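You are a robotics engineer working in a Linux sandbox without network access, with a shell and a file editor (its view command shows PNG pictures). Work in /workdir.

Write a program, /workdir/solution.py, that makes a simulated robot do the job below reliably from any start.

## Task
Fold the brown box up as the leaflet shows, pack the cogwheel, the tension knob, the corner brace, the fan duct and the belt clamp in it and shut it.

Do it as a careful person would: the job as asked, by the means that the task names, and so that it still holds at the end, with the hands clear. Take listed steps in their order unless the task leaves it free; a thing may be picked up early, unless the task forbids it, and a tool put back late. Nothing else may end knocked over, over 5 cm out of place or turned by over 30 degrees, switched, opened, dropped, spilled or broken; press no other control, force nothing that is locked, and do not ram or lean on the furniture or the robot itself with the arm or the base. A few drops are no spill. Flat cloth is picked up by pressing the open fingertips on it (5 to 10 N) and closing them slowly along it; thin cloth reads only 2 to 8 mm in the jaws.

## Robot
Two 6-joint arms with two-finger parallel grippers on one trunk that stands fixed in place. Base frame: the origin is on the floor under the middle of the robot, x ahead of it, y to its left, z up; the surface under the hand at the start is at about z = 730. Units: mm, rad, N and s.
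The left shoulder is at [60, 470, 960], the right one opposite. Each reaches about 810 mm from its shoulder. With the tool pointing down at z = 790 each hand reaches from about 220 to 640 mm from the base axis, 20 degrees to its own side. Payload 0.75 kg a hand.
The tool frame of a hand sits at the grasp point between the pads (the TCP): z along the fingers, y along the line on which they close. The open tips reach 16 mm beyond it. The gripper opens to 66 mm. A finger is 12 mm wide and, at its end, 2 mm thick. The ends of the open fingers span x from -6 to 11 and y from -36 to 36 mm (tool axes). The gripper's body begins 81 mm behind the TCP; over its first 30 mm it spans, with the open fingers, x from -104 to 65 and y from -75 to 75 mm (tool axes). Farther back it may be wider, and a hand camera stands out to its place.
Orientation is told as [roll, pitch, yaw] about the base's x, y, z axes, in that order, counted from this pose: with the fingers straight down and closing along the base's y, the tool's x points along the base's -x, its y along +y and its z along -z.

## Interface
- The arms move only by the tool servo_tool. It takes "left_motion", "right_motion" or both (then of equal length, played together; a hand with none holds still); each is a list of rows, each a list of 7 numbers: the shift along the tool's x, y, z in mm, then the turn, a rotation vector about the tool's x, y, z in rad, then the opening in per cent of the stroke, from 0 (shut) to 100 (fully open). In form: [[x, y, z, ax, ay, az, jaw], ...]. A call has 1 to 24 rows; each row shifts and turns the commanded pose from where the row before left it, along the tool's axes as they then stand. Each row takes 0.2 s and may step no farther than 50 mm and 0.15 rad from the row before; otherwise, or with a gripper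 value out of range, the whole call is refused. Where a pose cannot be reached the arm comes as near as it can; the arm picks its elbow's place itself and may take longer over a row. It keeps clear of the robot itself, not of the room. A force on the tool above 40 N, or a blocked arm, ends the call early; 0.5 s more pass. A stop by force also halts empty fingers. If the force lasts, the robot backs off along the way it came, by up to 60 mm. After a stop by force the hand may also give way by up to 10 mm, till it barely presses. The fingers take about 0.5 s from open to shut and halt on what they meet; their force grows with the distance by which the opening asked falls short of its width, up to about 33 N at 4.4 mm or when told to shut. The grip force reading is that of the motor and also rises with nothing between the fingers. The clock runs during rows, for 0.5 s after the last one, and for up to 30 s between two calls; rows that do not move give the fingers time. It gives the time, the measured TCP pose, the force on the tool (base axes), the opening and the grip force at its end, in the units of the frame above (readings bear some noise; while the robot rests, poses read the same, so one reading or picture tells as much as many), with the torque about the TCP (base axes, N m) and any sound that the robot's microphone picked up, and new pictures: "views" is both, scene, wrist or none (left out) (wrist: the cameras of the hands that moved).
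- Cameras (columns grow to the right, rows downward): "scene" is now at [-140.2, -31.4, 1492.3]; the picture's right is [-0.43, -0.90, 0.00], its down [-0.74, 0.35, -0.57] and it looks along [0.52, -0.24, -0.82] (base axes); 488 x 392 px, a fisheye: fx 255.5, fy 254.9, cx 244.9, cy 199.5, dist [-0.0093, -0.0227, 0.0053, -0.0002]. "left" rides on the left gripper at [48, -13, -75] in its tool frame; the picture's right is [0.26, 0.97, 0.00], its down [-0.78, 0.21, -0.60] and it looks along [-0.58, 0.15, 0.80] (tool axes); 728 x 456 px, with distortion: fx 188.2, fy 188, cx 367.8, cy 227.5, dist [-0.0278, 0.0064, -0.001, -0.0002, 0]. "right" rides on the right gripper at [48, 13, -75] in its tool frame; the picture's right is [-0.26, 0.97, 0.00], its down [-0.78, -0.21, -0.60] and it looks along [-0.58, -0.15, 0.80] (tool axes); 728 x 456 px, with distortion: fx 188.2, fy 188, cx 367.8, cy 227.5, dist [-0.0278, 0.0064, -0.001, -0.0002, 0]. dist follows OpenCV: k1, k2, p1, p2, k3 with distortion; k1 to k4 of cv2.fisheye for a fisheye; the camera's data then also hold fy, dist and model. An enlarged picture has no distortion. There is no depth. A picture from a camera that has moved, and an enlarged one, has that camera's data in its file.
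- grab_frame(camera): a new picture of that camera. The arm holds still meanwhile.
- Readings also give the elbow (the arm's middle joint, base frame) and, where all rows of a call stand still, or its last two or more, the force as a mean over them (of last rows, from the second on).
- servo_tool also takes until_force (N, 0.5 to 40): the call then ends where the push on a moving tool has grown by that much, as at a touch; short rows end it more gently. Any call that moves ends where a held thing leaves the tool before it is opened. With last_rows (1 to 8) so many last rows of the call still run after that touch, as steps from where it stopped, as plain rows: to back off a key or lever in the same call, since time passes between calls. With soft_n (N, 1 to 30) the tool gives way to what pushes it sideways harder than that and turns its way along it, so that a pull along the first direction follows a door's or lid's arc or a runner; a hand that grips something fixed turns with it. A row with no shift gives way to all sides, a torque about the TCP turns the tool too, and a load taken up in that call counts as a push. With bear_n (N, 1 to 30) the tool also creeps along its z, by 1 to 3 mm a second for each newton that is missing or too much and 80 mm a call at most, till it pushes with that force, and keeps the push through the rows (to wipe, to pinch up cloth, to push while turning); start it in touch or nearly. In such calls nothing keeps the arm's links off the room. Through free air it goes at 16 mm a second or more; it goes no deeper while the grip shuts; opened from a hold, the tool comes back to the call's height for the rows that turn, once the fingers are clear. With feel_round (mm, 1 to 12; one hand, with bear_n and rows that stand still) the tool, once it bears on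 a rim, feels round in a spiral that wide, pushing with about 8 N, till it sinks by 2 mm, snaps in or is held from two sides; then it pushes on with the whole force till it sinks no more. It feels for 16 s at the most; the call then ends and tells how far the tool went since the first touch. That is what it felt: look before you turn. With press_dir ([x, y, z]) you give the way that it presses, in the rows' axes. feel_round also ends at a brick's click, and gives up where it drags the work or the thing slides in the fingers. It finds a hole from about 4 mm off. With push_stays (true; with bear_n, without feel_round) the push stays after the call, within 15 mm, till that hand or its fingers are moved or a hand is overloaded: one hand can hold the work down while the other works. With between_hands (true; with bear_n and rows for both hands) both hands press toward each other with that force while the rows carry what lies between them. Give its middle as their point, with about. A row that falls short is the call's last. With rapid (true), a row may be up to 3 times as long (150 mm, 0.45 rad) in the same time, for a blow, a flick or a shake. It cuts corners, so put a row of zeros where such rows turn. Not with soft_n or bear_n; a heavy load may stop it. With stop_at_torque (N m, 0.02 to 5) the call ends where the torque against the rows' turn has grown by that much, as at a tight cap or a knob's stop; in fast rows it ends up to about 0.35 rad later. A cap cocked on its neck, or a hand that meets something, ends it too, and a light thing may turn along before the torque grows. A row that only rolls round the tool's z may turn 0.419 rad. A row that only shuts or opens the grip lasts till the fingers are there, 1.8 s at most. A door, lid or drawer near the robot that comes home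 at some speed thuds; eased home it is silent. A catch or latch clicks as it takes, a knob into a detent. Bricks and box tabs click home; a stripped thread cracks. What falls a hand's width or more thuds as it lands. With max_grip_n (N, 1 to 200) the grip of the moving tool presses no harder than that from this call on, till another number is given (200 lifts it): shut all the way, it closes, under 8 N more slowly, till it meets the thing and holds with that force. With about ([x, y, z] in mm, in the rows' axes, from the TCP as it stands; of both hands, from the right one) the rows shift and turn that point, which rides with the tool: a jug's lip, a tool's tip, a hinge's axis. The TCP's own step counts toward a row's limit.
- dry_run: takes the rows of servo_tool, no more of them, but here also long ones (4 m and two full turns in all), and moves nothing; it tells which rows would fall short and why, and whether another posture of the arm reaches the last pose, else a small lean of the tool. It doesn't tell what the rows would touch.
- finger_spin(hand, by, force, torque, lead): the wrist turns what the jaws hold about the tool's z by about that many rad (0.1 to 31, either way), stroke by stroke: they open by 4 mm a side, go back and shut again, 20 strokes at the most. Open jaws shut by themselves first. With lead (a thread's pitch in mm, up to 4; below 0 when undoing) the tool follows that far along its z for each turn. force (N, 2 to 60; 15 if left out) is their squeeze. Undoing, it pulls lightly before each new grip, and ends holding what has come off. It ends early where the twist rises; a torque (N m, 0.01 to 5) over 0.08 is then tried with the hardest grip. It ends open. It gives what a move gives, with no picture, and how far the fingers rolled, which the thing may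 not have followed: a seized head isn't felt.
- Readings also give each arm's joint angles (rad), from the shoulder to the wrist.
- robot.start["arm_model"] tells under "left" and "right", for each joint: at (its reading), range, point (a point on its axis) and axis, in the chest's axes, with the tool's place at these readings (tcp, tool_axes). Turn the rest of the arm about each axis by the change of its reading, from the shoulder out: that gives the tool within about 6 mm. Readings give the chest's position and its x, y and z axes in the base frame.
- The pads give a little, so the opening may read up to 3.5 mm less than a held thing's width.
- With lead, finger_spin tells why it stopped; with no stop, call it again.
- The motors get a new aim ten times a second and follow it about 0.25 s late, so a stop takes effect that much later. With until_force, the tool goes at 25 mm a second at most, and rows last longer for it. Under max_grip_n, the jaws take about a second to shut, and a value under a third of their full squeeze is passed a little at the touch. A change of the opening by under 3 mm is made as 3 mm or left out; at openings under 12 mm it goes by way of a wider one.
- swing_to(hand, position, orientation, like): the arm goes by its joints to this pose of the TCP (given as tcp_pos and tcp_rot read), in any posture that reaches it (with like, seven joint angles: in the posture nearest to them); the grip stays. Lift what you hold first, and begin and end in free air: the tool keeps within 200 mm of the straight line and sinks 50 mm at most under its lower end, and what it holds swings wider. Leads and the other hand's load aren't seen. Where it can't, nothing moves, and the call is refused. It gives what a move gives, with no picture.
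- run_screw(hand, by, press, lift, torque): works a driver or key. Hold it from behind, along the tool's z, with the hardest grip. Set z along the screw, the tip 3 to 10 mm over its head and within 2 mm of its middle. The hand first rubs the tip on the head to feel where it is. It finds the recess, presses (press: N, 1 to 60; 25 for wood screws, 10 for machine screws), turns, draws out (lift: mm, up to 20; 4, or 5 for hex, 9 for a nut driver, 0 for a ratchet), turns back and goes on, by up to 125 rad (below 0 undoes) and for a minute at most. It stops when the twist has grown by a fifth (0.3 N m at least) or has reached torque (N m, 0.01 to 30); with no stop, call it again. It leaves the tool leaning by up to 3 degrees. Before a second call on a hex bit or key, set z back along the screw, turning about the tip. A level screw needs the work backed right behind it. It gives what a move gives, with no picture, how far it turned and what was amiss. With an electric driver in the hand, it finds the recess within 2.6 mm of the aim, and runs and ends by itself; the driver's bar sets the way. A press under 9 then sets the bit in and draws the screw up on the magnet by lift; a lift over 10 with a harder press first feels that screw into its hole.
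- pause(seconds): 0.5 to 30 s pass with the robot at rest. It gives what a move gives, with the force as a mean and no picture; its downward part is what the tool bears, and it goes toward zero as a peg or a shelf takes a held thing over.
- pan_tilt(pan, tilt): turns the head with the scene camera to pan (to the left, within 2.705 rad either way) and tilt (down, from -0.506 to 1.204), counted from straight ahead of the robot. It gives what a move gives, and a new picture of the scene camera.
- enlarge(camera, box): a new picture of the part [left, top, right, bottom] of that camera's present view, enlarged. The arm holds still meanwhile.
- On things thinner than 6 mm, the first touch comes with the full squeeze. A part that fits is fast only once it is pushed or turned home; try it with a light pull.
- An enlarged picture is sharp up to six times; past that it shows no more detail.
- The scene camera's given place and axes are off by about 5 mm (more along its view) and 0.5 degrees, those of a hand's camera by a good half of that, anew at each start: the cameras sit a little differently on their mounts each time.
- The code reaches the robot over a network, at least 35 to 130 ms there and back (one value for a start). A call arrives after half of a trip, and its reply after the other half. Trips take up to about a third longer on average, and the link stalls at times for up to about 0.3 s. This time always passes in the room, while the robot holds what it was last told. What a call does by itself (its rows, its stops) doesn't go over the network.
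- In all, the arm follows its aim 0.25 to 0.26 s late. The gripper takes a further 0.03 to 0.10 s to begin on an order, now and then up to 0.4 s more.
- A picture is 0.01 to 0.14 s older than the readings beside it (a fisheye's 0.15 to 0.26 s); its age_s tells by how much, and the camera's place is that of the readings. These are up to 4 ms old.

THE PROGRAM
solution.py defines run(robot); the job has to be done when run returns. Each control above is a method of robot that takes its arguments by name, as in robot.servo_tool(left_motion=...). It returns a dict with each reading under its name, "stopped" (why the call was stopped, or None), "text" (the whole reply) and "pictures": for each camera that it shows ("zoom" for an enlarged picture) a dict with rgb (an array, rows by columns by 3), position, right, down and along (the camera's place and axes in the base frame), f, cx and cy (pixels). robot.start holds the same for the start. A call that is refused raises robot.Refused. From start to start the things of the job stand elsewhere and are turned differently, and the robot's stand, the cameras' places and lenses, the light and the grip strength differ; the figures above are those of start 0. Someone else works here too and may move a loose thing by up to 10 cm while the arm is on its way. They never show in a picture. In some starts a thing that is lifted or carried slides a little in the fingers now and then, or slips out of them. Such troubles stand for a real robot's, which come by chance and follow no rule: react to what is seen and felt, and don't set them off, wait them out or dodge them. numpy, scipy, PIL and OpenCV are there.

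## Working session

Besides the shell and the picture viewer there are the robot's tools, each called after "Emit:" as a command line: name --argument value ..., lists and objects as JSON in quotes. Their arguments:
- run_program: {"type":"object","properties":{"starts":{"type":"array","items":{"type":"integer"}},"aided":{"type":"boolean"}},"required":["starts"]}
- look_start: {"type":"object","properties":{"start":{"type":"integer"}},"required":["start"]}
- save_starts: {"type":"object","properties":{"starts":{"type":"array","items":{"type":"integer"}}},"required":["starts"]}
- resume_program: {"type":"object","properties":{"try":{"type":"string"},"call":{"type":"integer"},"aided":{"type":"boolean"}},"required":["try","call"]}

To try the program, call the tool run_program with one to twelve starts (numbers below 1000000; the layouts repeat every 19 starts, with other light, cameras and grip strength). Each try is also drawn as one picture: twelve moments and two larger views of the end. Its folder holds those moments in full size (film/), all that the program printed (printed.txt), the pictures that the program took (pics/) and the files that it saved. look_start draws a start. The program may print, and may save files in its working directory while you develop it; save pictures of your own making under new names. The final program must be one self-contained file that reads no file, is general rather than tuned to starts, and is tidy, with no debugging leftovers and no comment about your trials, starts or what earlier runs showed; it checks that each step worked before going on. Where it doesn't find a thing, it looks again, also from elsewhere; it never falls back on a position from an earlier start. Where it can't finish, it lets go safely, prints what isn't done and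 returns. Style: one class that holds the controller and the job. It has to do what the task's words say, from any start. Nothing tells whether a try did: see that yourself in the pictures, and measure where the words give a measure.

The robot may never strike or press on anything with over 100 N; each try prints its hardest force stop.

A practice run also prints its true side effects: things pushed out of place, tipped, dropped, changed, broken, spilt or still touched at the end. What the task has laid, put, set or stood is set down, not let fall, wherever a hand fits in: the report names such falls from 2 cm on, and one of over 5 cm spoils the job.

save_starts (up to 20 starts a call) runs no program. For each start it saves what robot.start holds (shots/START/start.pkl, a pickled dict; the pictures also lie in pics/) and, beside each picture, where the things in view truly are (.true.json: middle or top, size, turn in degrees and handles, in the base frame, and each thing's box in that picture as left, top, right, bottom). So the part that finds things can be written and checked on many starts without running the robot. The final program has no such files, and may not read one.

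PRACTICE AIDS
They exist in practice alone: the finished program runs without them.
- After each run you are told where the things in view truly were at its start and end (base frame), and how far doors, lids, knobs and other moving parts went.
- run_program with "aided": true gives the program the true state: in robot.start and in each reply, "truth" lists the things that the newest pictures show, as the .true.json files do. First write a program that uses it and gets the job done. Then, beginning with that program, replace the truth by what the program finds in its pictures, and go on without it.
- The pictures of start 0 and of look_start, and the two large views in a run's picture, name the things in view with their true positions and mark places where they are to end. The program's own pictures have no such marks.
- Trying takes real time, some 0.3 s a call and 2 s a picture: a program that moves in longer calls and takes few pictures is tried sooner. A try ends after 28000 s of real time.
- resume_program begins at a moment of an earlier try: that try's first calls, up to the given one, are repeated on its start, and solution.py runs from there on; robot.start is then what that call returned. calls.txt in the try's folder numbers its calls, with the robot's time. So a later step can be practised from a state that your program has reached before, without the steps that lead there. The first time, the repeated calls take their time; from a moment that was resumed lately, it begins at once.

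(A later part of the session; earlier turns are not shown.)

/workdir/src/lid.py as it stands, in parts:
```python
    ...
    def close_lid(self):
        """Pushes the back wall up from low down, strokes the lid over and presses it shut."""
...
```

```bash
cd /workdir
./lg 068
```

```text
##### 068_start23 
== 11 shutting the lid (call 788) (338,-9,-1.0) [1,0] > 793 with_front_held lift_lid
799r -274,19|-276,20 w2 F3,7 (337,-9,-1.0) 0,-0,97
800r -245,116|-247,117 w2 F-11,2 (337,-8,-1.0) 20,13,87
801r -164,184|-166,185 w2 F-17,-0 (338,-8,-1.0) 27,43,70
803r -218,143|-245,156 w30 F-0,-7  10,19,85
804l 74,122 w50 F0,-6 (338,-7,-1.0) 6,18,85 (338,-8,-0.6) [6,19] > 810 with_front_held <lambda>
815r -263,19 w50 F-3,6  6,18,85
816r -223,88 w50 F0,-9  14,31,85
817r -165,127 w50 F-4,-4  24,49,85
818r -93,141 w50 F-9,2  23,84,85
820r -238,103 w50 F4,-4  8,44,85
821r -315,169 w50 F2,-8  8,44,85
822l 72,121 w50 F2,-6  8,44,85 ?? locate 825 q 0.79 moved 2 (336,-8,-0.2) (338,-8,-0.8) [20,26]true[8,44] > 828 with_front_held <lambda>
833r -249,78 w50 F-3,4 (337,-7,-1.0) 9,44,85
834r -162,137 w50 F-7,2  14,64,85
835r -82,141 w50 F-14,4 (337,-6,-1.0) 24,89,85
837r -190,132 w50 F5,-6 (338,-6,-1.0) 13,54,85
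838r -282,168 w50 F1,-8 (337,-6,-1.0) 10,46,85
839l 69,118 w50 F1,-8 (338,-5,-1.0) 7,45,85 (337,-6,-0.5) [18,24]true[7,45] > 845 with_front_held <lambda>
850r -251,68 w50 F-3,5 (337,-5,-1.0) 8,45,85
851r -161,137 w50 F-6,2  12,66,85
852r -72,144 w50 F-22,12 (337,-4,-1.0) 30,86,85
854r -190,133 w50 F6,-5 (338,-3,-1.0) 15,51,85
855r -291,170 w50 F2,-8  13,47,85
856l 70,119 w50 F1,-8  12,47,85 ?? locate 859 q 0.74 moved 2 (337,-4,-1.8) ?? locate 859 q 0.74 moved 2 (337,-4,-1.8) (338,-3,-0.9) [9,50] > 862 with_front_held close_lid
867r -261,14 w50 F-2,6 (338,-2,-1.0) 12,47,85
868r -157,12 w50 F-6,6  13,55,85 !! 869 (right hand):  40 N
869r -103,60 w50 F-1,2 (339,3,-1.0) 44,73,85 STOP close_lid self.move("right", self.behind_lid(rising), 45) (339,3,-1.5) [12,50]true[15,46] FAILED Unfinished('limit') ['told:try: f()', 'shut:self.attempt(self.with_front_held, self.close_lid)', "attempt:if s.LIMIT<0: raise Unfinished('limit')"]
```

Emit:
resume_program --try "063_start24" --call 338 --aided true

```text
start 24: the program ran to its end; ended at 1046 s after 72 calls; force stops 0; side effects: none; picture: runs/069_start24/film.png
truly, at the start (base frame, mm): brown box middle [335.0, -94.0, 731.0], turned 172.0 degrees; cogwheel middle [511.0, 274.0, 738.0], turned -123.0 degrees; brown box inside top [335.0, -95.0, 733.0], turned 172.0 degrees; tension knob middle [527.0, 43.0, 738.0], turned 127.0 degrees; corner brace middle [401.0, 141.0, 739.0], turned -25.0 degrees; fan duct middle [302.0, 245.0, 738.0], turned 179.0 degrees; belt clamp middle [587.0, 135.0, 738.0], turned -148.0 degrees; bed arm middle [482.0, 424.0, 744.0], turned -88.0 degrees; bed spacer middle [390.0, 375.0, 738.0], turned -90.0 degrees; bed spacer middle [390.0, 425.0, 738.0], turned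 -90.0 degrees; bed spacer middle [390.0, 475.0, 738.0], turned -90.0 degrees; top bearing middle [325.0, 360.0, 735.0], turned -90.0 degrees; bed plate middle [315.0, 445.0, 734.0], turned -94.0 degrees; lift leaflet middle [689.0, 540.0, 863.0], turned -90.0 degrees; hand knob middle [265.0, 360.0, 739.0], turned -90.0 degrees; brown box right side middle [227.0, -77.0, 731.0], turned to -0.0 degrees (shut 90.0, open 0.0)
truly, at the end (base frame, mm): brown box middle [335.0, -109.0, 732.0], turned 180.0 degrees; cogwheel middle [511.0, 274.0, 738.0], turned -123.0 degrees; brown box inside top [335.0, -110.0, 733.0], turned 180.0 degrees; tension knob middle [527.0, 43.0, 738.0], turned 127.0 degrees; corner brace middle [401.0, 141.0, 739.0], turned -25.0 degrees; fan duct middle [302.0, 245.0, 738.0], turned 179.0 degrees; belt clamp middle [587.0, 135.0, 738.0], turned -148.0 degrees; brown box lid flap middle [332.0, -406.0, 732.0], turned to 0.0 degrees (shut 90.0, open 0.0); top bearing middle [325.0, 360.0, 735.0], turned -90.0 degrees; bed spacer middle [390.0, 375.0, 738.0], turned -90.0 degrees; bed spacer middle [390.0, 425.0, 738.0], turned -90.0 degrees; bed plate middle [315.0, 445.0, 734.0], turned -94.0 degrees; hand knob middle [265.0, 360.0, 739.0], turned -90.0 degrees; bed spacer middle [390.0, 475.0, 738.0], turned -90.0 degrees; brown box lid middle [333.0, -312.0, 731.0], turned to 0.1 degrees (shut 90.0, open 0.0); brown box right lid wing middle [234.0, -314.0, 732.0], turned to 0.1 degrees (shut 90.0, open 0.0)
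truly, parts that move: brown box right side turns from 90 (shut) to 0 (open) degrees: -0 at the start, -0 to 142.8 on the way, 89.2 at the end; brown box lid flap turns from 90 (shut) to 0 (open) degrees: 0 at the start, 0 to 0 on the way, 0 at the end; brown box lid turns from 90 (shut) to 0 (open) degrees: -0 at the start, -0.4 to 0.2 on the way, 0.1 at the end; brown box left lid wing turns from 90 (shut) to 0 (open) degrees: 0 at the start, 0 to 0.1 on the way, 0.1 at the end; brown box front wall turns from 90 (shut) to 0 (open) degrees: -0 at the start, -0.1 to 91.9 on the way, 89.4 at the end; brown box wall top turns from 90 (shut) to 0 (open) degrees: -0 at the start, -0 to 91.9 on the way, 90.9 at the end; brown box left side turns from 90 (shut) to 0 (open) degrees: 0 at the start, 0 to 141.7 on the way, 89.2 at the end; brown box back wall turns from 90 (shut) to 0 (open) degrees: -0 at the start, -1.2 to 0.1 on the way, 0 at the end
```

```bash
cd /workdir; ./lg 069
```

```text
##### 069_start24 
== 6 the front wall (call 338) > 342 shift (336,-104,0.4) [51,4,13]true[48,2,20] > 353 with_floor_held roll_front
360l 145,36|134,44 w14 F7,5 (335,-103,0.0) 48,2,20
361l 90,61|78,68 w14 F12,2  89,3,20
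362l 85,64|67,71 w19 F16,2  91,10,28
363l 85,63|67,70 w19 F-4,5  91,10,30
364l 87,59|70,66 w19 F-7,4  91,10,32
365l 94,58|71,64 w24 F13,8  91,11,32
366l 92,57|70,63 w23 F15,8  92,13,34
367l 91,55|65,60 w27 F8,10  92,25,41
368l 94,51|64,52 w30 F10,12  90,48,46
369l 93,49|64,50 w30 F12,10  90,52,46
370l 92,50|63,51 w30 F14,9  90,53,46
371l 93,49|61,49 w32 F4,12  91,56,46
372l 92,38|55,38 w38 F4,8  91,65,57
373l 93,36|56,36 w38 F-14,6  90,72,57
374l 93,36|56,36 w38 F-10,4  90,73,57
375l 89,27|54,27 w35 F16,6  87,84,54
376l 88,27|53,27 w35 F5,2  87,84,53
377l 88,27|53,27 w35 F-11,2  87,84,52
378l 85,15|54,15 w31 F2,6  88,91,60
379l 86,14|54,14 w31 F-6,5  88,91,60
380l 86,14|54,14 w31 F0,5  88,92,60
381l 82,13|74,13 w8 F-9,8 (335,-104,0.0) 90,71,109 :: 382 ['heard: click, click']
382l 82,11|74,11 w9 F7,30  90,80,101
383l 82,5|73,5 w9 F-8,21  90,80,100
384l 82,3|73,3 w9 F0,23  90,80,100
385l 82,3|73,3 w9 F-12,24  90,80,100
386l 93,3|71,3 w22 F1,16  89,80,99
387l 90,70|67,70 w24 F2,-7  89,80,99
388r -41,72 w7 F-2,-6  89,80,99 (337,-104,-0.0) [90,87,91]true[89,80,99] > 397 press (337,-104,-0.0) [90,90,88] END cpu 19 {'side-': 89, 'flap': 0, 'lid': 0, 'wing+': 0, 'front': 89, 'top': 91, 'side+': 89, 'back': 0, 'front ear-': 90, 'inner': 88, 'front ear+': 90, 'back ear-': 86, 'back ear+': 92, 'wing-': 0}
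```

```bash
cd /workdir; cat src/see.py src/match.py
```

```text
    # ---- the cameras

    def camera_in_tool(self, hand, picture):
        return np.linalg.inv(chain(hand, self.joints(hand))[0]) @ camera_pose(picture)

    def hand_camera(self, hand, in_tool):
        """Where a camera that is said to sit at `in_tool` truly is."""
        e = self.errors[hand]
        return self.pose(hand) @ frame(turn(e[9:12]) @ in_tool[:3, :3], in_tool[:3, 3] + e[6:9])

    def view(self, camera, points):
        """An enlarged picture that holds the points, and where its camera truly is."""
        plain = self.plain[camera]
        size = vec(*plain["rgb"].shape[1::-1])
        pose = self.scene_error @ camera_pose(plain) if camera == "scene" else self.hand_camera(camera, self.in_tool[camera])
        pixels = np.clip(project(plain, pose, points), 0, size)
        middle, half = (pixels.max(0) + pixels.min(0)) / 2, np.maximum(np.ptp(pixels, axis=0) / 2 + 2, 30)
        if camera == "scene":
            half = half.max()
        box = np.r_[np.maximum(middle - half, 0), np.minimum(middle + half, size)]
        picture = self.robot.enlarge(camera=camera, box=[int(v) for v in box])["pictures"]["zoom"]
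        if camera == "scene":
            return picture, self.scene_error @ camera_pose(picture)
        pose, rgb = self.hand_camera(camera, self.camera_in_tool(camera, picture)), np.array(picture["rgb"])
        for k in (1, -1):
            finger = project(picture, pose, apply(self.pose(camera), OPEN_FINGER * (1, k, 1)))
            cv2.fillConvexPoly(rgb, cv2.convexHull(np.int32(finger)), 0)
        return {**picture, "rgb": rgb}, pose

    def search(self, profiles, offsets, J, spread, start, rounds=14, wide=True):
        """The parameters at which most line pieces meet a peak of their profiles (cross-entropy search)."""
        rows, step = np.arange(len(profiles)), offsets[1] - offsets[0]
        sharp = np.maximum(profiles, 0)
        blurred = gaussian_filter1d(sharp, 3, axis=1) * 1.5
        mean, cov = np.zeros(len(spread)), np.diag(spread ** 2) * (1 if wide else 0.1)
        for k in range(rounds):
            table = blurred if wide and k < 6 else sharp
            tried = self.rng.multivariate_normal(mean, cov, 5000 if wide and k < 3 else 800)
            at = np.clip((tried @ J.T - offsets[0]) / step, 0, len(offsets) - 1.001)
            low = at.astype(int)
            score = (table[rows, low] + (at - low) * (table[rows, low + 1] - table[rows, low])).sum(1)
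            best = tried[np.argsort(0.25 * (((tried + start) / spread) ** 2).sum(1) - score)[:60]]
            mean, cov = best.mean(0), np.cov(best.T) + 0.1 * cov
        at = np.clip(np.round((J @ mean - offsets[0]) / step).astype(int), 0, len(offsets) - 1)
        return mean, profiles[rows, at]

    def place_camera(self, picture, pose, spread):
        """Fits a camera's pose to the dark lines of the flat blank; gives it with its information matrix."""
        shades, brown = brown_shades(picture)
        ends = []
        for a, b, width in DARK_LINES:
            cuts = np.linspace(vec(*a, CARD), vec(*b, CARD), max(1, round(np.hypot(*np.subtract(a, b)) / 22)) + 1)
            ends += [(p, q, width) for p, q in zip(cuts, cuts[1:])]
        A, B = (apply(self.box, [e[i] for e in ends]) for i in (0, 1))
        widths, middle, along = np.array([e[2] for e in ends]), (A + B) / 2, unit(B - A)
        moved = np.zeros(6)
        for reach in (34, 20, 18):
            sight = middle - pose[:3, 3]
            normal = unit(np.cross(along, sight))
            offsets = np.arange(-reach, reach + 0.1, 0.5)
            points = (A[:, None, None] + (B - A)[:, None, None] * np.linspace(0.05, 0.95, 12)[:, None]
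                      + normal[:, None, None] * offsets[:, None, None])
            pixels = project(picture, pose, points)
            light, seen = sample(shades, pixels).mean(2), sample(brown, pixels).min(2)
            sigma = 2 * np.maximum(widths * np.abs((normal * np.cross(along, Z)).sum(1)) / 2.2,
                                   0.8 * np.linalg.norm(sight, axis=1) / picture["f"])
            profiles = np.array([np.tanh(gaussian_filter1d(g, s, order=2, mode="nearest") * s * s / 0.03)
                                 * (gaussian_filter1d(v, 1.2 * s, mode="nearest") > 0.97)
                                 for g, v, s in zip(light, seen, sigma)])
            J = -np.c_[normal, np.cross(sight, normal)]
            step, scores = self.search(profiles, offsets, J, spread, moved, wide=reach > 30)
            moved += step
            pose = frame(turn(step[3:]) @ pose[:3, :3], pose[:3, 3] + step[:3])
        good = scores > 0.2
        if good.sum() < 20 or good.sum() < 0.8 * (scores != 0).sum():
            return None
        return pose, J[good].T @ J[good] / 0.6 ** 2

    def find_blank(self):
        """Finds the flat blank by matching its dark lines in a top view of the table."""
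        low, high, step = vec(100, -680), vec(700, 260), 2.0
        picture, pose = self.view("scene", [vec(x, y, TABLE) for x in (210, 620) for y in (-600, 150)])
        pixels = project(picture, pose, table_grid(low, high, step, CARD))
        light, seen = (sample(image, pixels) for image in brown_shades(picture))
        seen = cv2.erode(seen, np.ones((9, 9))) > 0.9
        dark = (np.tanh((cv2.GaussianBlur(light, (0, 0), 3) - cv2.GaussianBlur(light, (0, 0), 1)) / 0.02) * seen)
        dark, best = np.float32(dark), []
        for yaw in np.radians(np.arange(-180, 180, 1.5)):
            lines, R = np.zeros((321, 321), np.float32), turn(Z * yaw)[:2, :2]
            for a, b, _ in DARK_LINES:
                cv2.line(lines, *(tuple(int(v) for v in (R @ p / step + 160)[::-1] * 16) for p in (a, b)), 1, 1, shift=4)
            lines = cv2.GaussianBlur(lines, (0, 0), 1) - cv2.GaussianBlur(lines, (0, 0), 3)
            match = cv2.filter2D(dark, -1, lines, borderType=cv2.BORDER_CONSTANT)
            best.append((match.max(), yaw, np.unravel_index(match.argmax(), match.shape)))
        _, yaw, cell = max(best)
        self.box = frame(turn(Z * yaw), (*(low + step * np.array(cell)), TABLE))
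        fit = self.place_camera(picture, pose, vec(3, 3, 3, 0.005, 0.005, 0.02))
        return fit and (np.linalg.inv(self.box) @ fit[0], fit[1], camera_pose(picture))

    def calibrate(self, scene_fit):
        """Works out the errors of both arms and all cameras from views of the blank; tells whether enough showed it."""
        views = []
        for hand in HANDS:
            for offset, lean, heading, roll in (
                    ((0, 10, 190), 0.25, 0.0, 0.0), ((-30, 50, 120), 0.55, -0.7, -0.5), ((20, -20, 130), 0.2, 0.8, -1.3),
                    ((30, 40, 110), 0.5, 0.7, -0.8), ((10, 0, 150), 0.0, 0.0, -0.2), ((-20, 30, 110), 0.1, 0.0, 1.0),
                    ((0, 60, 150), 0.4, -0.3, 1.9)):
                T = self.viewpoint(hand, offset, lean, heading, roll)
                if T is None:
                    continue
                self.travel(hand, T, STROKE, views="wrist")
                picture = self.now["pictures"][hand]
                in_tool = self.camera_in_tool(hand, picture)
                fit = self.place_camera(picture, self.hand_camera(hand, in_tool), vec(7, 7, 5, 0.04, 0.04, 0.04))
                if fit:
                    views.append((hand, self.joints(hand), in_tool, np.linalg.inv(self.box) @ fit[0], fit[1]))
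                    self.adjust(views, scene_fit)
            self.move(hand, [(frame(p=(0, 0, 60)) @ self.pose_at(hand, self.aim[hand]), None)])
            self.travel(hand, self.park_pose(hand))
        return min(sum(v[0] == h for v in views) for h in HANDS) >= 4

    def viewpoint(self, hand, offset, lean, heading, roll):
        """A pose over the blank, leaning away from the arm's shoulder, drawn in till the arm reaches it."""
        s = SIDE[hand]
        tip = self.box[:3, 3] + offset
        tip[0] = np.clip(tip[0], 310, 420)
        for _ in range(12):
            out = unit((tip - shoulder(hand)) * (1, 1, 0))
            R = turn(np.cross(turn(Z * s * heading) @ out, Z) * lean) @ turn(Z * s * roll) @ DOWN
            q = self.joints_for(hand, frame(R, tip))
            if q is not None and q[2] > 0.7 and q[4] > 0.3:
                return frame(R, tip)
            tip = tip - out * 15 * (q is None or q[2] <= 0.7)
            lean += 0.04 if q is None or q[2] <= 0.7 else -0.08
        return None

    def adjust(self, views, scene_fit):
        """Least squares over all views for the arms' errors, the scene camera's error and the blank's place."""
        one_arm = [0.02, 0.01, 0.01, 0.04, 0.04, 0.04] + [3] * 3 + [0.006] * 3 + [3] * 3 + [0.005] * 3
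        spread = np.array(one_arm * 2 + [5] * 3 + [0.009] * 3 + [50, 50, 0.3])
        box, scene = self.box, scene_fit[2]

        def unpack(x):
            self.errors = {"right": x[:18], "left": x[18:36]}
            self.scene_error = frame(p=x[36:39]) @ about(scene[:3, 3], x[39:42])
            self.box = frame(turn(Z * x[44]) @ box[:3, :3], box[:3, 3] + (x[42], x[43], 0))

        def weight(information):
            noise = np.linalg.inv(information + np.diag(vec(9, 9, 9, 0.05, 0.05, 0.05) ** -2))
            return np.linalg.cholesky(np.linalg.inv(noise + np.diag(vec(0.3, 0.3, 0.3, 1e-3, 1e-3, 1e-3) ** 2))).T

        def misfit(x):
            unpack(x)
            pairs = [(self.scene_error @ scene, scene_fit[0])]
            for hand, q, in_tool, seen, _ in views:
                e = self.errors[hand]
                pairs.append((self.pose_at(hand, q) @ frame(turn(e[9:12]) @ in_tool[:3, :3], in_tool[:3, 3] + e[6:9]), seen))
            out = []
            for (held, seen), w in zip(pairs, weights):
                seen = self.box @ seen
                r = w @ np.r_[seen[:3, 3] - held[:3, 3], cv2.Rodrigues(seen[:3, :3] @ held[:3, :3].T)[0].ravel()]
                out.append(r / (1 + r @ r / 30) ** 0.25)
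            return np.concatenate(out + [x / spread])

        weights = [weight(scene_fit[1])] + [weight(v[4]) for v in views]
        x = np.zeros(len(spread))
        x[:36] = np.r_[self.errors["right"], self.errors["left"]]
        for _ in range(4):
            r = misfit(x)
            J = np.array([(misfit(x + d * 1e-3) - r) / 1e-3 for d in np.diag(spread)]).T
            x = x - np.linalg.lstsq(J, r, rcond=None)[0] * spread
        self.misfit = misfit(x)

    def prepare(self):
        """Finds the blank and calibrates the arms on it, anew if it was pushed meanwhile."""
        for hand in HANDS:
            self.swing(hand, self.joints_for(hand, self.park_pose(hand)))
        for pan in (-0.2, -0.3, -0.1, -0.5, 0.1):
            self.now = self.robot.pan_tilt(pan=pan, tilt=0.95)
            self.plain["scene"], self.scene_error = self.now["pictures"]["scene"], np.eye(4)
            self.errors = {h: np.zeros(18) for h in HANDS}
            scene_fit = self.find_blank()
            if scene_fit and self.calibrate(scene_fit):
                before = self.box
                self.glance("base")
                if self.away_from(before) < 7:
                    return
        raise Unfinished("the flat box was not found")


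def blank_mesh():
    """For each panel its faces: (name, all corners, normals, darkness, layers, where each face's corners begin)."""
    outlines = {name: np.float32(panel[3]) for name, panel in PANELS.items()}
    faces = []
    for name, ring in outlines.items():
        faces += [(name, [(x, y, z) for x, y in ring], normal, 0, 0) for z, normal in ((CARD, Z), (0, -Z))]
        for a, b in zip(ring, np.roll(ring, -1, axis=0)):
            normal = np.cross(unit(vec(*(b - a), 0)), Z) * np.sign(cv2.contourArea(ring, oriented=True))
            if all(depth_in(other, (a + b) / 2 + 0.7 * normal[:2]) < 0 for other in outlines.values()):
                faces.append((name, [(*a, 0), (*b, 0), (*b, CARD), (*a, CARD)], normal, 0.3, 0))
    for a, b, width in DARK_LINES:
        a, b = vec(*a, CARD), vec(*b, CARD)
        half = np.cross(unit(b - a), Z) * (width - 1) / 2
        faces += [(name, [a - half, b - half, b + half, a + half], Z, 0.07 if width > 4 else 0.3, 2)
                  for name, ring in outlines.items() if width > 3 and depth_in(ring, (a + b) / 2) > -1]
    mesh = []
    for name in PANELS:
        _, corners, normals, darkness, layers = zip(*(face for face in faces if face[0] == name))
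        mesh.append((name, np.concatenate(corners), np.array(normals), np.array(darkness), layers,
                     np.cumsum([0, *map(len, corners)])))
    return mesh


MESH = blank_mesh()


def paint_box(sight, box, angles):
    """The contrasts that the box would show in a top view: soft shadows first, then its faces from the lowest up."""
    eye, low, step, seen, _ = sight
    frames, faces, image = panel_frames(angles), [], np.full(seen.shape, 250, np.uint8)

    def fill(spots, darkness):
        cv2.fillPoly(image, [np.int32((spots - low)[:, ::-1] * 16 / step + 0.5)], 250 - 150 * darkness, cv2.LINE_AA, 4)

    for name, flat, normals, darkness, layer, cuts in MESH:
        T = box @ frames[name]
        corners, normals = apply(T, flat), normals @ T[:3, :3].T
        corners[:, 2] = np.maximum(corners[:, 2], TABLE + flat[:, 2])
        height = np.add.reduceat(corners[:, 2] - TABLE, cuts[:-1]) / np.diff(cuts)
        spots = eye[:2] + (corners[:, :2] - eye[:2]) * (eye[2] - TABLE) / np.maximum(eye[2] - corners[:, 2:], 30)
        slope = np.minimum(1 - normals[:, 2], 1.3)
        darkness = darkness + 0.1 * slope + 0.3 * slope ** 2
        faces += [(height[i] + layer[i], spots[cuts[i]:cuts[i + 1]], darkness[i])
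                  for i in np.flatnonzero((normals * (eye - corners[cuts[:-1]])).sum(1) > 0)]
        if height[1] > 0.5:
            fill(corners[cuts[1]:cuts[2], :2], min(height[1] / 6, 0.5))
    width = int(13 / step) | 1
    image = cv2.blur(cv2.blur(image, (width, width)), (width, width))
    for _, spots, darkness in sorted(faces, key=lambda face: face[0]):
        fill(spots, darkness)
    return contrasts(np.float32(image) / 150)


def contrasts(shades):
    fine = cv2.GaussianBlur(shades, (7, 7), 1.4)
    fine -= cv2.blur(cv2.blur(fine, (11, 11)), (11, 11))
    return fine / (np.abs(fine) + 0.08)


def top_view(view, points, margin, step):
    """A view laid out on the table's plane round some points: (eye, corner, step, where card or wood shows, contrasts)."""
    eye = view[1][:3, 3]
    spots = np.r_[points[:, :2], eye[:2] + (points[:, :2] - eye[:2]) * np.minimum((eye[2] - TABLE) / np.maximum(eye[2] - points[:, 2:], 1), 1.35)]
    low, high = spots.min(0) - margin, spots.max(0) + margin
    grid = table_grid(low, high, step, 0)
    foreign = cv2.morphologyEx(np.uint8(colour_map(view, grid, 0.03) != 5), cv2.MORPH_OPEN, np.ones((5, 5)))
    seen = np.float32(1 - cv2.dilate(foreign, np.ones((13, 13))))
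    return eye, low, step, seen, contrasts(sample(brown_shades(view[0])[0], project(*view, grid))) * seen


def likeness(sights, box, angles):
    """How well the box, standing and folded thus, explains the top views."""
    total = 0.0
    for sight in sights:
        painted = paint_box(sight, box, angles)
        total += np.vdot(painted, sight[4] - 0.5 * painted * sight[3]) * sight[2] ** 2
    return total


def agreement(sight, box, angles, least=0.05):
    """How far a top view bears out the box's contrasts, of which the share `least` has to be in sight."""
    painted = paint_box(sight, box, angles)
    return np.vdot(painted, sight[4]) / (max(np.vdot(painted, painted * sight[3]), least * np.vdot(painted, painted)) + 1)
```

```bash
cd /workdir; cat src/find.py src/parts.py
```

```text
    @staticmethod
    def guesses(name, step):
        """The crease angles that the named panel may have, about `step` degrees apart."""
        if name == "inner":
            return [front_angles(a * DEG, b * DEG, top) for a in range(0, 91, step) for b in range(0, 181, 3 * step)
                    for top in (None, 0.3 * b * DEG)[:1 + (b > 40)] if b < (181 if a > 75 else min(30 + 3 * a, 125))]
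        if name == "lid":
            return [{"back": a * DEG, "lid": b * DEG} for a in range(0, 91, step) for b in range(0, 96, step) if b < 50 + a]
        if "side" in name:                                           # bending a side over may bend its ears back
            return [{name: a * DEG, "front ear" + name[-1]: b * DEG, "back ear" + name[-1]: b * DEG}
                    for a in range(0, 106, step) for b in (0, -13, -26, -39) if a > 70 or b == 0]
        return [{name: a * DEG} for a in range(-45 * ("ear" in name), 121, step)] if name != "base" else [{}]

    def extent(self, name, margin=0):
        """The corners of the space that the box may take up while the named panel is folded."""
        corners = prism(across((135 + margin, -315 - margin), (135 + margin, 180 + margin)), 50)
        return apply(self.box, corners + prism(across((85, -210), (85, -20)), 200) * (name == "lid"))

    def locate(self, view, name, reach, most):
        """How well a view agrees with the box, its rough pose and its folds, if it has moved and turned so far at most."""
        sight, cells = top_view(view, self.extent(name), reach, 2.0), reach // 2
        ground = cv2.copyMakeBorder(np.dstack([sight[4], -0.5 * sight[3]]), *[cells] * 4, cv2.BORDER_CONSTANT)

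        def slid(yaw, angles):
            box = about(apply(self.box, -50 * Y), Z * yaw) @ self.box
            painted = paint_box(sight, box, angles)
            match = cv2.matchTemplate(ground, np.dstack([painted, painted ** 2]), cv2.TM_CCORR)
            shift = (np.array(np.unravel_index(match.argmax(), match.shape)) - cells) * sight[2]
            return match.max(), frame(p=(*shift, 0)) @ box, angles

        guesses = [{**self.angles, **guess} for guess in [{}] + self.guesses(name, 15 if name not in ("inner", "lid") else 30)]
        fits = [slid(yaw * DEG, angles) for yaw in np.arange(-most, most + 1, 2.5) for angles in guesses]
        fits.sort(key=lambda fit: -fit[0])
        _, box, angles = max((self.polish([sight], box, angles, self.guesses(name, 90)[0], (3, 1.5)) for _, box, angles in fits[:3]),
                             key=lambda fit: fit[0])
        return agreement(sight, box, angles, 0.5), box, angles

    def refine(self, views, name):
        """Works out the box's place and the named panel's fold from all views; tells whether they agree on it."""
        rough, fine = ([top_view(view, self.extent(name), 20, step) for view in views] for step in (2.0, 1.0))
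        guesses = [{**self.angles, **guess} for guess in [{}] + self.guesses(name, 3 if name not in ("inner", "lid") else 5)]
        guesses.sort(key=lambda angles: -likeness(rough, self.box, angles))
        named = list(self.guesses(name, 90)[0])
        _, box, angles = max((self.polish(fine, self.box, angles, named, (2, 1)) for angles in guesses[:3]), key=lambda fit: fit[0])
        raised_up = [k for k, (parent, *_) in PANELS.items() if parent and max(angles[k], angles[parent]) > 30 * DEG]
        _, box, angles = self.polish(fine, box, angles, {*named, *raised_up}, (2, 1, 0.5))
        self.agreements = [agreement(sight, box, angles) for sight in fine]
        if min(self.agreements) < 0.4:
            return False
        self.box, self.angles = box, angles
        return True

    @staticmethod
    def polish(sights, box, angles, creases, steps):
        """Shifts and turns the box and bends its creases by small steps (mm) for as long as the likeness grows."""
        best = likeness(sights, box, angles)
        for step, _ in product(steps, range(2)):
            moves = [(frame(p=X * k), {}) for k in (step, -step)] + [(frame(p=Y * k), {}) for k in (step, -step)]
            moves += [(about(-50 * Y, Z * k / 200), {}) for k in (step, -step)]
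            moves += [(np.eye(4), {name: k / (150 if name in ("back", "lid") else 40)}) for name in sorted(creases) for k in (step, -step)]
            for shift, bend in moves:
                for _ in range(6):
                    tried = box @ shift, {k: max(a + bend.get(k, 0), -("ear" in k)) for k, a in angles.items()}
                    score = likeness(sights, *tried)
                    if score < best + 1:
                        break
                    best, (box, angles) = score, tried
        return best, box, angles

    # ---- the parts

    def find_part(self, name, view, grid, colours):
        """The pose and the grips of a part in a view, or None; one that has toppled is taken as a block."""
        eye, number = view[1][:3, 3], list(PARTS).index(name)
        others = cKDTree(self.others[self.others[:, 2] == number, :2])
        outlines = [o for o in blobs(colours == number, grid, 300) if others.query((o.min(0) + o.max(0)) / 2)[0] > 10]
        fits = [fit_part(np.array(PARTS[name][1]), outline, view) for outline in outlines]
        if fits and min(f[0] for f in fits) < 2.6:
            return min(fits, key=lambda f: f[0])[1], PARTS[name][2]
        for outline in outlines if len(self.others) else []:
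            centre, size, yaw = cv2.minAreaRect(np.float32(eye[:2] + (outline - eye[:2]) * (1 - 9 / (eye[2] - TABLE))))
            if 28 < max(size) < 75:
                return on_table(*centre, yaw * DEG), [(0, 0, a, w) for a, w in zip((0, 90), size) if w < max(min(size) + 8, 45)]
        return None

    def survey(self):
        """Finds the parts that aren't packed yet, and all else that lies on the table."""
        grid, self.parts = table_grid((130, -420), (780, 460), 1.0, 0), {}
        for k, view in enumerate(self.views_of([vec(x, y, TABLE) for x in (190, 700) for y in (-280, 380)])):
            colours = colour_map(view, grid)
            if k == 0:
                things = cv2.morphologyEx(np.uint8(colours != 5), cv2.MORPH_OPEN, np.ones((7, 7)))[::4, ::4] > 0
                self.clutter = np.c_[grid[::4, ::4][things][:, :2], colours[::4, ::4][things]]
            found = {name: self.find_part(name, view, grid, colours) for name in PARTS if name not in {**self.parts, **self.stowed}}
            self.parts.update({name: part for name, part in found.items() if part})
            if all(found.values()):
                break
        if not len(self.others) and len(self.parts) == len(PARTS):
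            apart = cKDTree([pose[:2, 3] for pose, _ in self.parts.values()]).query(self.clutter[:, :2])[0] > 45
            self.others = self.clutter[apart]

    def outline(self, box):
        """Points along the edges of all panels, with the box standing at that pose."""
        frames, points = panel_frames(self.angles), []
        for name, (_, _, _, corners) in PANELS.items():
            corners = apply(box @ frames[name], [(x, y, 0) for x, y in corners])
            points += list(np.linspace(corners, np.roll(corners, 1, axis=0), 12))
        return np.concatenate(points)

    def room(self, name):
        """Tells for points on the table how far the nearest thing other than this part is."""
        own = ((self.clutter[:, 2] == list(PARTS).index(name))
               & (np.linalg.norm(self.clutter[:, :2] - self.parts[name][0][:2, 3], axis=1) < 50))
        walls = self.outline(self.box)
        tree = cKDTree(np.r_[self.clutter[~own, :2], walls[walls[:, 2] > TABLE + 8, :2]])
        return lambda points: tree.query(np.asarray(points)[..., :2])[0]

    def plan_carry(self, name, spots, headings, lean):
        """The best hand, grip, width and end pose for taking a part to one of the spots [(point, cost), ...].

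        The closing line ends along one of the headings; the hand leans by the same angle at both ends."""
        (part, grips), room, picks = self.parts[name], self.room(name), []
        for hand, (x, y, heading, width), flip, tilt in product(HANDS, grips, (1, -1), range(-lean, lean + 1, 10)):
            closing = turn(Z * heading * DEG) @ X
            fingers = [vec(x, y, 0) + closing * k * (width / 2 + d) for k in (1, -1) for d in (6, 13)]
            grip = tool_pose(vec(x, y, 5), -Z, closing, (flip, tilt * DEG))
            cost = (self.strain_of(hand, [part @ grip, raised(part @ grip, 80)], floor=30) + abs(tilt) * DEG
                    + 0.1 * max(12 - room(apply(part, fingers)).min(), 0) + 0.02 * (width - grips[0][3]))
            picks += [(cost, hand, grip, width, heading * DEG)] * int(cost < 8)
        picks.sort(key=lambda pick: pick[0])
        best, plan = 8, None
        for hand in HANDS:
            for cost, _, grip, width, heading in [pick for pick in picks if pick[1] == hand][:12]:
                for (point, price), end in product(sorted(spots, key=lambda spot: spot[1]), headings):
                    if cost + price < best:
                        T = frame(turn(Z * (end - heading)), point) @ grip
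                        total = cost + price + self.strain_of(hand, [T, raised(T, 80)], floor=30)
                        if total < best:
                            best, plan = total, (hand, grip, width, T)
        return plan

    def carry(self, name, hand, grip, width, end):
        """Takes a close look at a part, picks it up and sets it down with the tool at `end`."""
        part, grips = self.parts[name]
        gap = min(width + 16, STROKE)
        self.travel(hand, raised(part @ grip, 80), STROKE)
        view = self.view(hand, apply(part, prism(across((50, -50), (50, 50)), 18)))
        grid = table_grid(part[:2, 3] - 70, part[:2, 3] + 70, 0.5, 0)
        seen = self.find_part(name, view, grid, colour_map(view, grid, sheen=0.25))
        if not seen or np.linalg.norm(seen[0][:2, 3] - part[:2, 3]) > 25:
            raise Stopped(f"the {name} has moved")
        wanted = (part @ grip)[:3, 1]
        x, y, heading, width = max(seen[1], key=lambda g: abs(seen[0][:3, :3] @ turn(Z * g[2] * DEG)[:, 0] @ wanted))
        closing = seen[0][:3, :3] @ turn(Z * heading * DEG)[:, 0]
        twist = np.arcsin(np.cross(wanted, closing * np.sign(closing @ wanted))[2])
        T = about(apply(part @ grip, Z * TIP), Z * twist) @ part @ grip
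        T[:2, 3] += (apply(seen[0], (x, y, 0)) - apply(T, Z * TIP))[:2]
        self.move(hand, [(raised(T, 40), gap)], 100)
        self.move(hand, [(T, gap)], 50, rest=1)
        self.move(hand, [(T, 0)], rest=6, grip=PART_GRIP)
        if self.now[hand + "_width"] < min(width - 12, 12):
            raise Stopped(f"the {name} is not in the fingers")
        self.move(hand, [(raised(T, 80), 0)], 100, grip=PART_GRIP)
        self.travel(hand, raised(end, 80), 0, grip=PART_GRIP)
        self.move(hand, [(raised(end, 15), 0)], 100, grip=PART_GRIP)
        self.move(hand, [(end, 0)], 40, rest=1, grip=PART_GRIP)
        gap = min(self.now[hand + "_width"] + 10, STROKE)
        self.move(hand, [(end, gap), (end, gap), (raised(end, 80), gap)], 100)

    def set_aside(self, name, zone):
        """Takes a part to a free spot outside the zone, within easy reach of an arm."""
        points = table_grid((260, -200), (620, 300), 20, 0).reshape(-1, 3)
        room = self.room(name)(points)
        reach = np.min([np.linalg.norm((points - shoulder(h))[:, :2], axis=1) for h in HANDS], axis=0)
        costs = (0.03 * np.maximum(75 - room, 0) + 0.01 * np.maximum(reach - 540, 0)
                 + 0.004 * np.clip(160 - points[:, 1], 0, 150) + 0.002 * np.maximum(points[:, 1] - 200, 0))
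        spots = [(p, c) for p, c, r in zip(points, costs, room) if r > 42 and depth_in(zone, p) < -55]
        plan = self.plan_carry(name, spots, np.arange(12) * 30 * DEG, 50)
        if not plan:
            raise Unfinished(f"the {name} is out of reach")
        self.attempt(self.carry, name, *plan)

    def zone(self, goal):
        """The ground that the box covers on its way to `goal`, with room for a finger before its front."""
        points = np.r_[self.outline(self.box), self.outline(goal)]
        if self.angles["front"] < 30 * DEG and self.angles["front ear+"] > 45 * DEG:
            points = np.r_[points, apply(goal, [(0, 225, 0)])]
        return cv2.convexHull(np.float32(points[:, :2]))

    def clear_way(self, goal):
        """Sets aside the parts that lie in the box's way; tells whether there were any."""
        zone = self.zone(goal)
        for tries in range(14):
            self.survey()
            in_way = [name for name, (pose, _) in self.parts.items()
                      if depth_in(zone, pose[:3, 3]) > -40 and not self.inside(pose[:3, 3])]
            if not in_way:
                return tries > 0
            self.set_aside(max(in_way, key=lambda name: self.parts[name][0][1, 3]), zone)
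        raise Unfinished("the parts could not be cleared from the box's way")

    def inside(self, point):
        """Whether a point lies between the walls of the folded box."""
        x, y, _ = apply(np.linalg.inv(self.box), point)
        return self.angles["front"] > 80 * DEG and abs(x) < 80 and abs(y) < 75

    def look_inside(self):
        """Looks into the box from above and notes where the parts in it lie."""
        hand = self.overlook(self.box[:3, 3] - 78 * self.box[:3, 1], -self.box[:3, 1], (-10,), 300)
        view = self.view(hand, apply(self.box, prism(across((90, -85), (90, 85)), 48)))
        grid = table_grid(self.box[:2, 3] - 130, self.box[:2, 3] + 130, 1.0, 15)
        colours = colour_map(view, grid)
        self.stowed = {}
        for number, name in enumerate(PARTS):
            for outline in blobs(colours == number, grid, 150):
                centre = vec(*cv2.minAreaRect(np.float32(outline))[0], TABLE)
                if self.inside(centre):
                    self.stowed[name] = centre

    def pack(self):
        for _ in range(16):
            self.bring_to(PACKING_SPOT, "base")
            self.look_inside()
            missing = [name for name in PARTS if name not in self.stowed]
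            if not missing:
                return
            self.survey()
            if not self.parts:
                continue
            name = min(self.parts, key=lambda name: self.parts[name][0][1, 3])
            places = [apply(self.box, (x, y, CARD + 0.5)) for x, y in PLACES_IN_BOX]
            spots = [(p, 0.02 * k + 0.1 * sum(max(46 - np.linalg.norm((p - q)[:2]), 0) for q in self.stowed.values()))
                     for k, p in enumerate(places)]
            yaw = rotvec(self.box[:3, :3])[2]
            plan = self.plan_carry(name, spots, (yaw + np.pi / 2, yaw - np.pi / 2), 20)
            if plan:
                self.attempt(self.carry, name, *plan)
            else:
                self.set_aside(name, self.zone(self.box))
        raise Unfinished(f"not in the box: {', '.join(missing)}")
```

```bash
cd /workdir; ./lg 063 7 9 | cut -c1-900
```

```text
##### 063_start19 
== 7 the far wing (call 393) (338,-132,0.6) [2] > 397 lever wing+ (329,-131,-1.4) [17] > 414 lever wing+ > 430 shift (335,-132,-0.3) [29]true[33] > 439 stand_up wing+ (334,-133,0.3) [93]
== 8 the near wing (call 454) > 457 shift (391,-163,0.6) [4]true[0] > 466 lever wing- (399,-163,1.4) [4]true[0] > 482 lever wing- > 497 shift (394,-163,0.0) [4]true[0] > 506 lever wing- (402,-163,1.1) [6] > 522 lever wing- > 537 shift (395,-162,0.0) [24] > 546 lever wing- > 561 shift (396,-164,0.0) [30] > 570 stand_up wing- (402,-165,-0.4) [88]
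== 9 the tuck flap (call 584) (402,-166,-0.3) [0] > 588 lever flap (399,-157,-0.9) [0] > 604 lever flap (402,-148,-1.0) [19] > 620 lever flap > 635 shift (394,-161,0.0) [34] > 644 stand_up flap (393,-161,-0.1) [91]
##### 063_start21 
##### 063_start23 
== 7 the far wing (call 393) (341,-129,-0.1) [2] > 397 lever wing+ (340,-128,-0.5) [2] > 414 lever wing+ (342,-128,-0.6) [5] > 431 lever wing+ (333,-127,-1.9) [13]true[20] > 448 lever wing+ (328,-125,-3.3) [34] > 465 stand_up wing+ (331,-126,-4.2) [77] > 479 stand_up wing+ (334,-125,-5.0) [94]
== 8 the near wing (call 494) > 497 shift (391,-161,-1.6) [0] > 506 lever wing- !! 510 (right hand):  40 N STOP lever self.move(hand, [outside(9, 0.6), outside(0, 0.3)], 25, rest (391,-160,-1.6) [2] > 517 lever wing- (397,-160,-0.8) [1] > 533 lever wing- (397,-160,-0.2) [2] > 549 lever wing- (402,-160,0.2) [2] > 565 lever wing- !! 573 (right hand):  40 N STOP lever self.move(hand, [(T, max(gap - 12, 0), press) for T, gap in > 579 shift (390,-163,-0.4) [10]true[14] > 588 lever wing- !! 596 (right hand):  45 N STOP lever self.move(hand, [(T, max(gap - 12, 0), press) for T, gap in (396,-162,0.3) [24] > 603 lever wing- > 618 shift (388,-163,-0.4) [52] > 627 stand_up wing- (390,-164,-1.2) [85]
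== 9 the tuck flap (call 641) (390,-165,-1.1) [4]true[0] > 645 lever flap (392,-159,-1.5) [21] > 661 lever flap (393,-152,-1.9) [35] > 677 stand_up flap (399,-154,-3.3) [94]
##### 063_start24 
```

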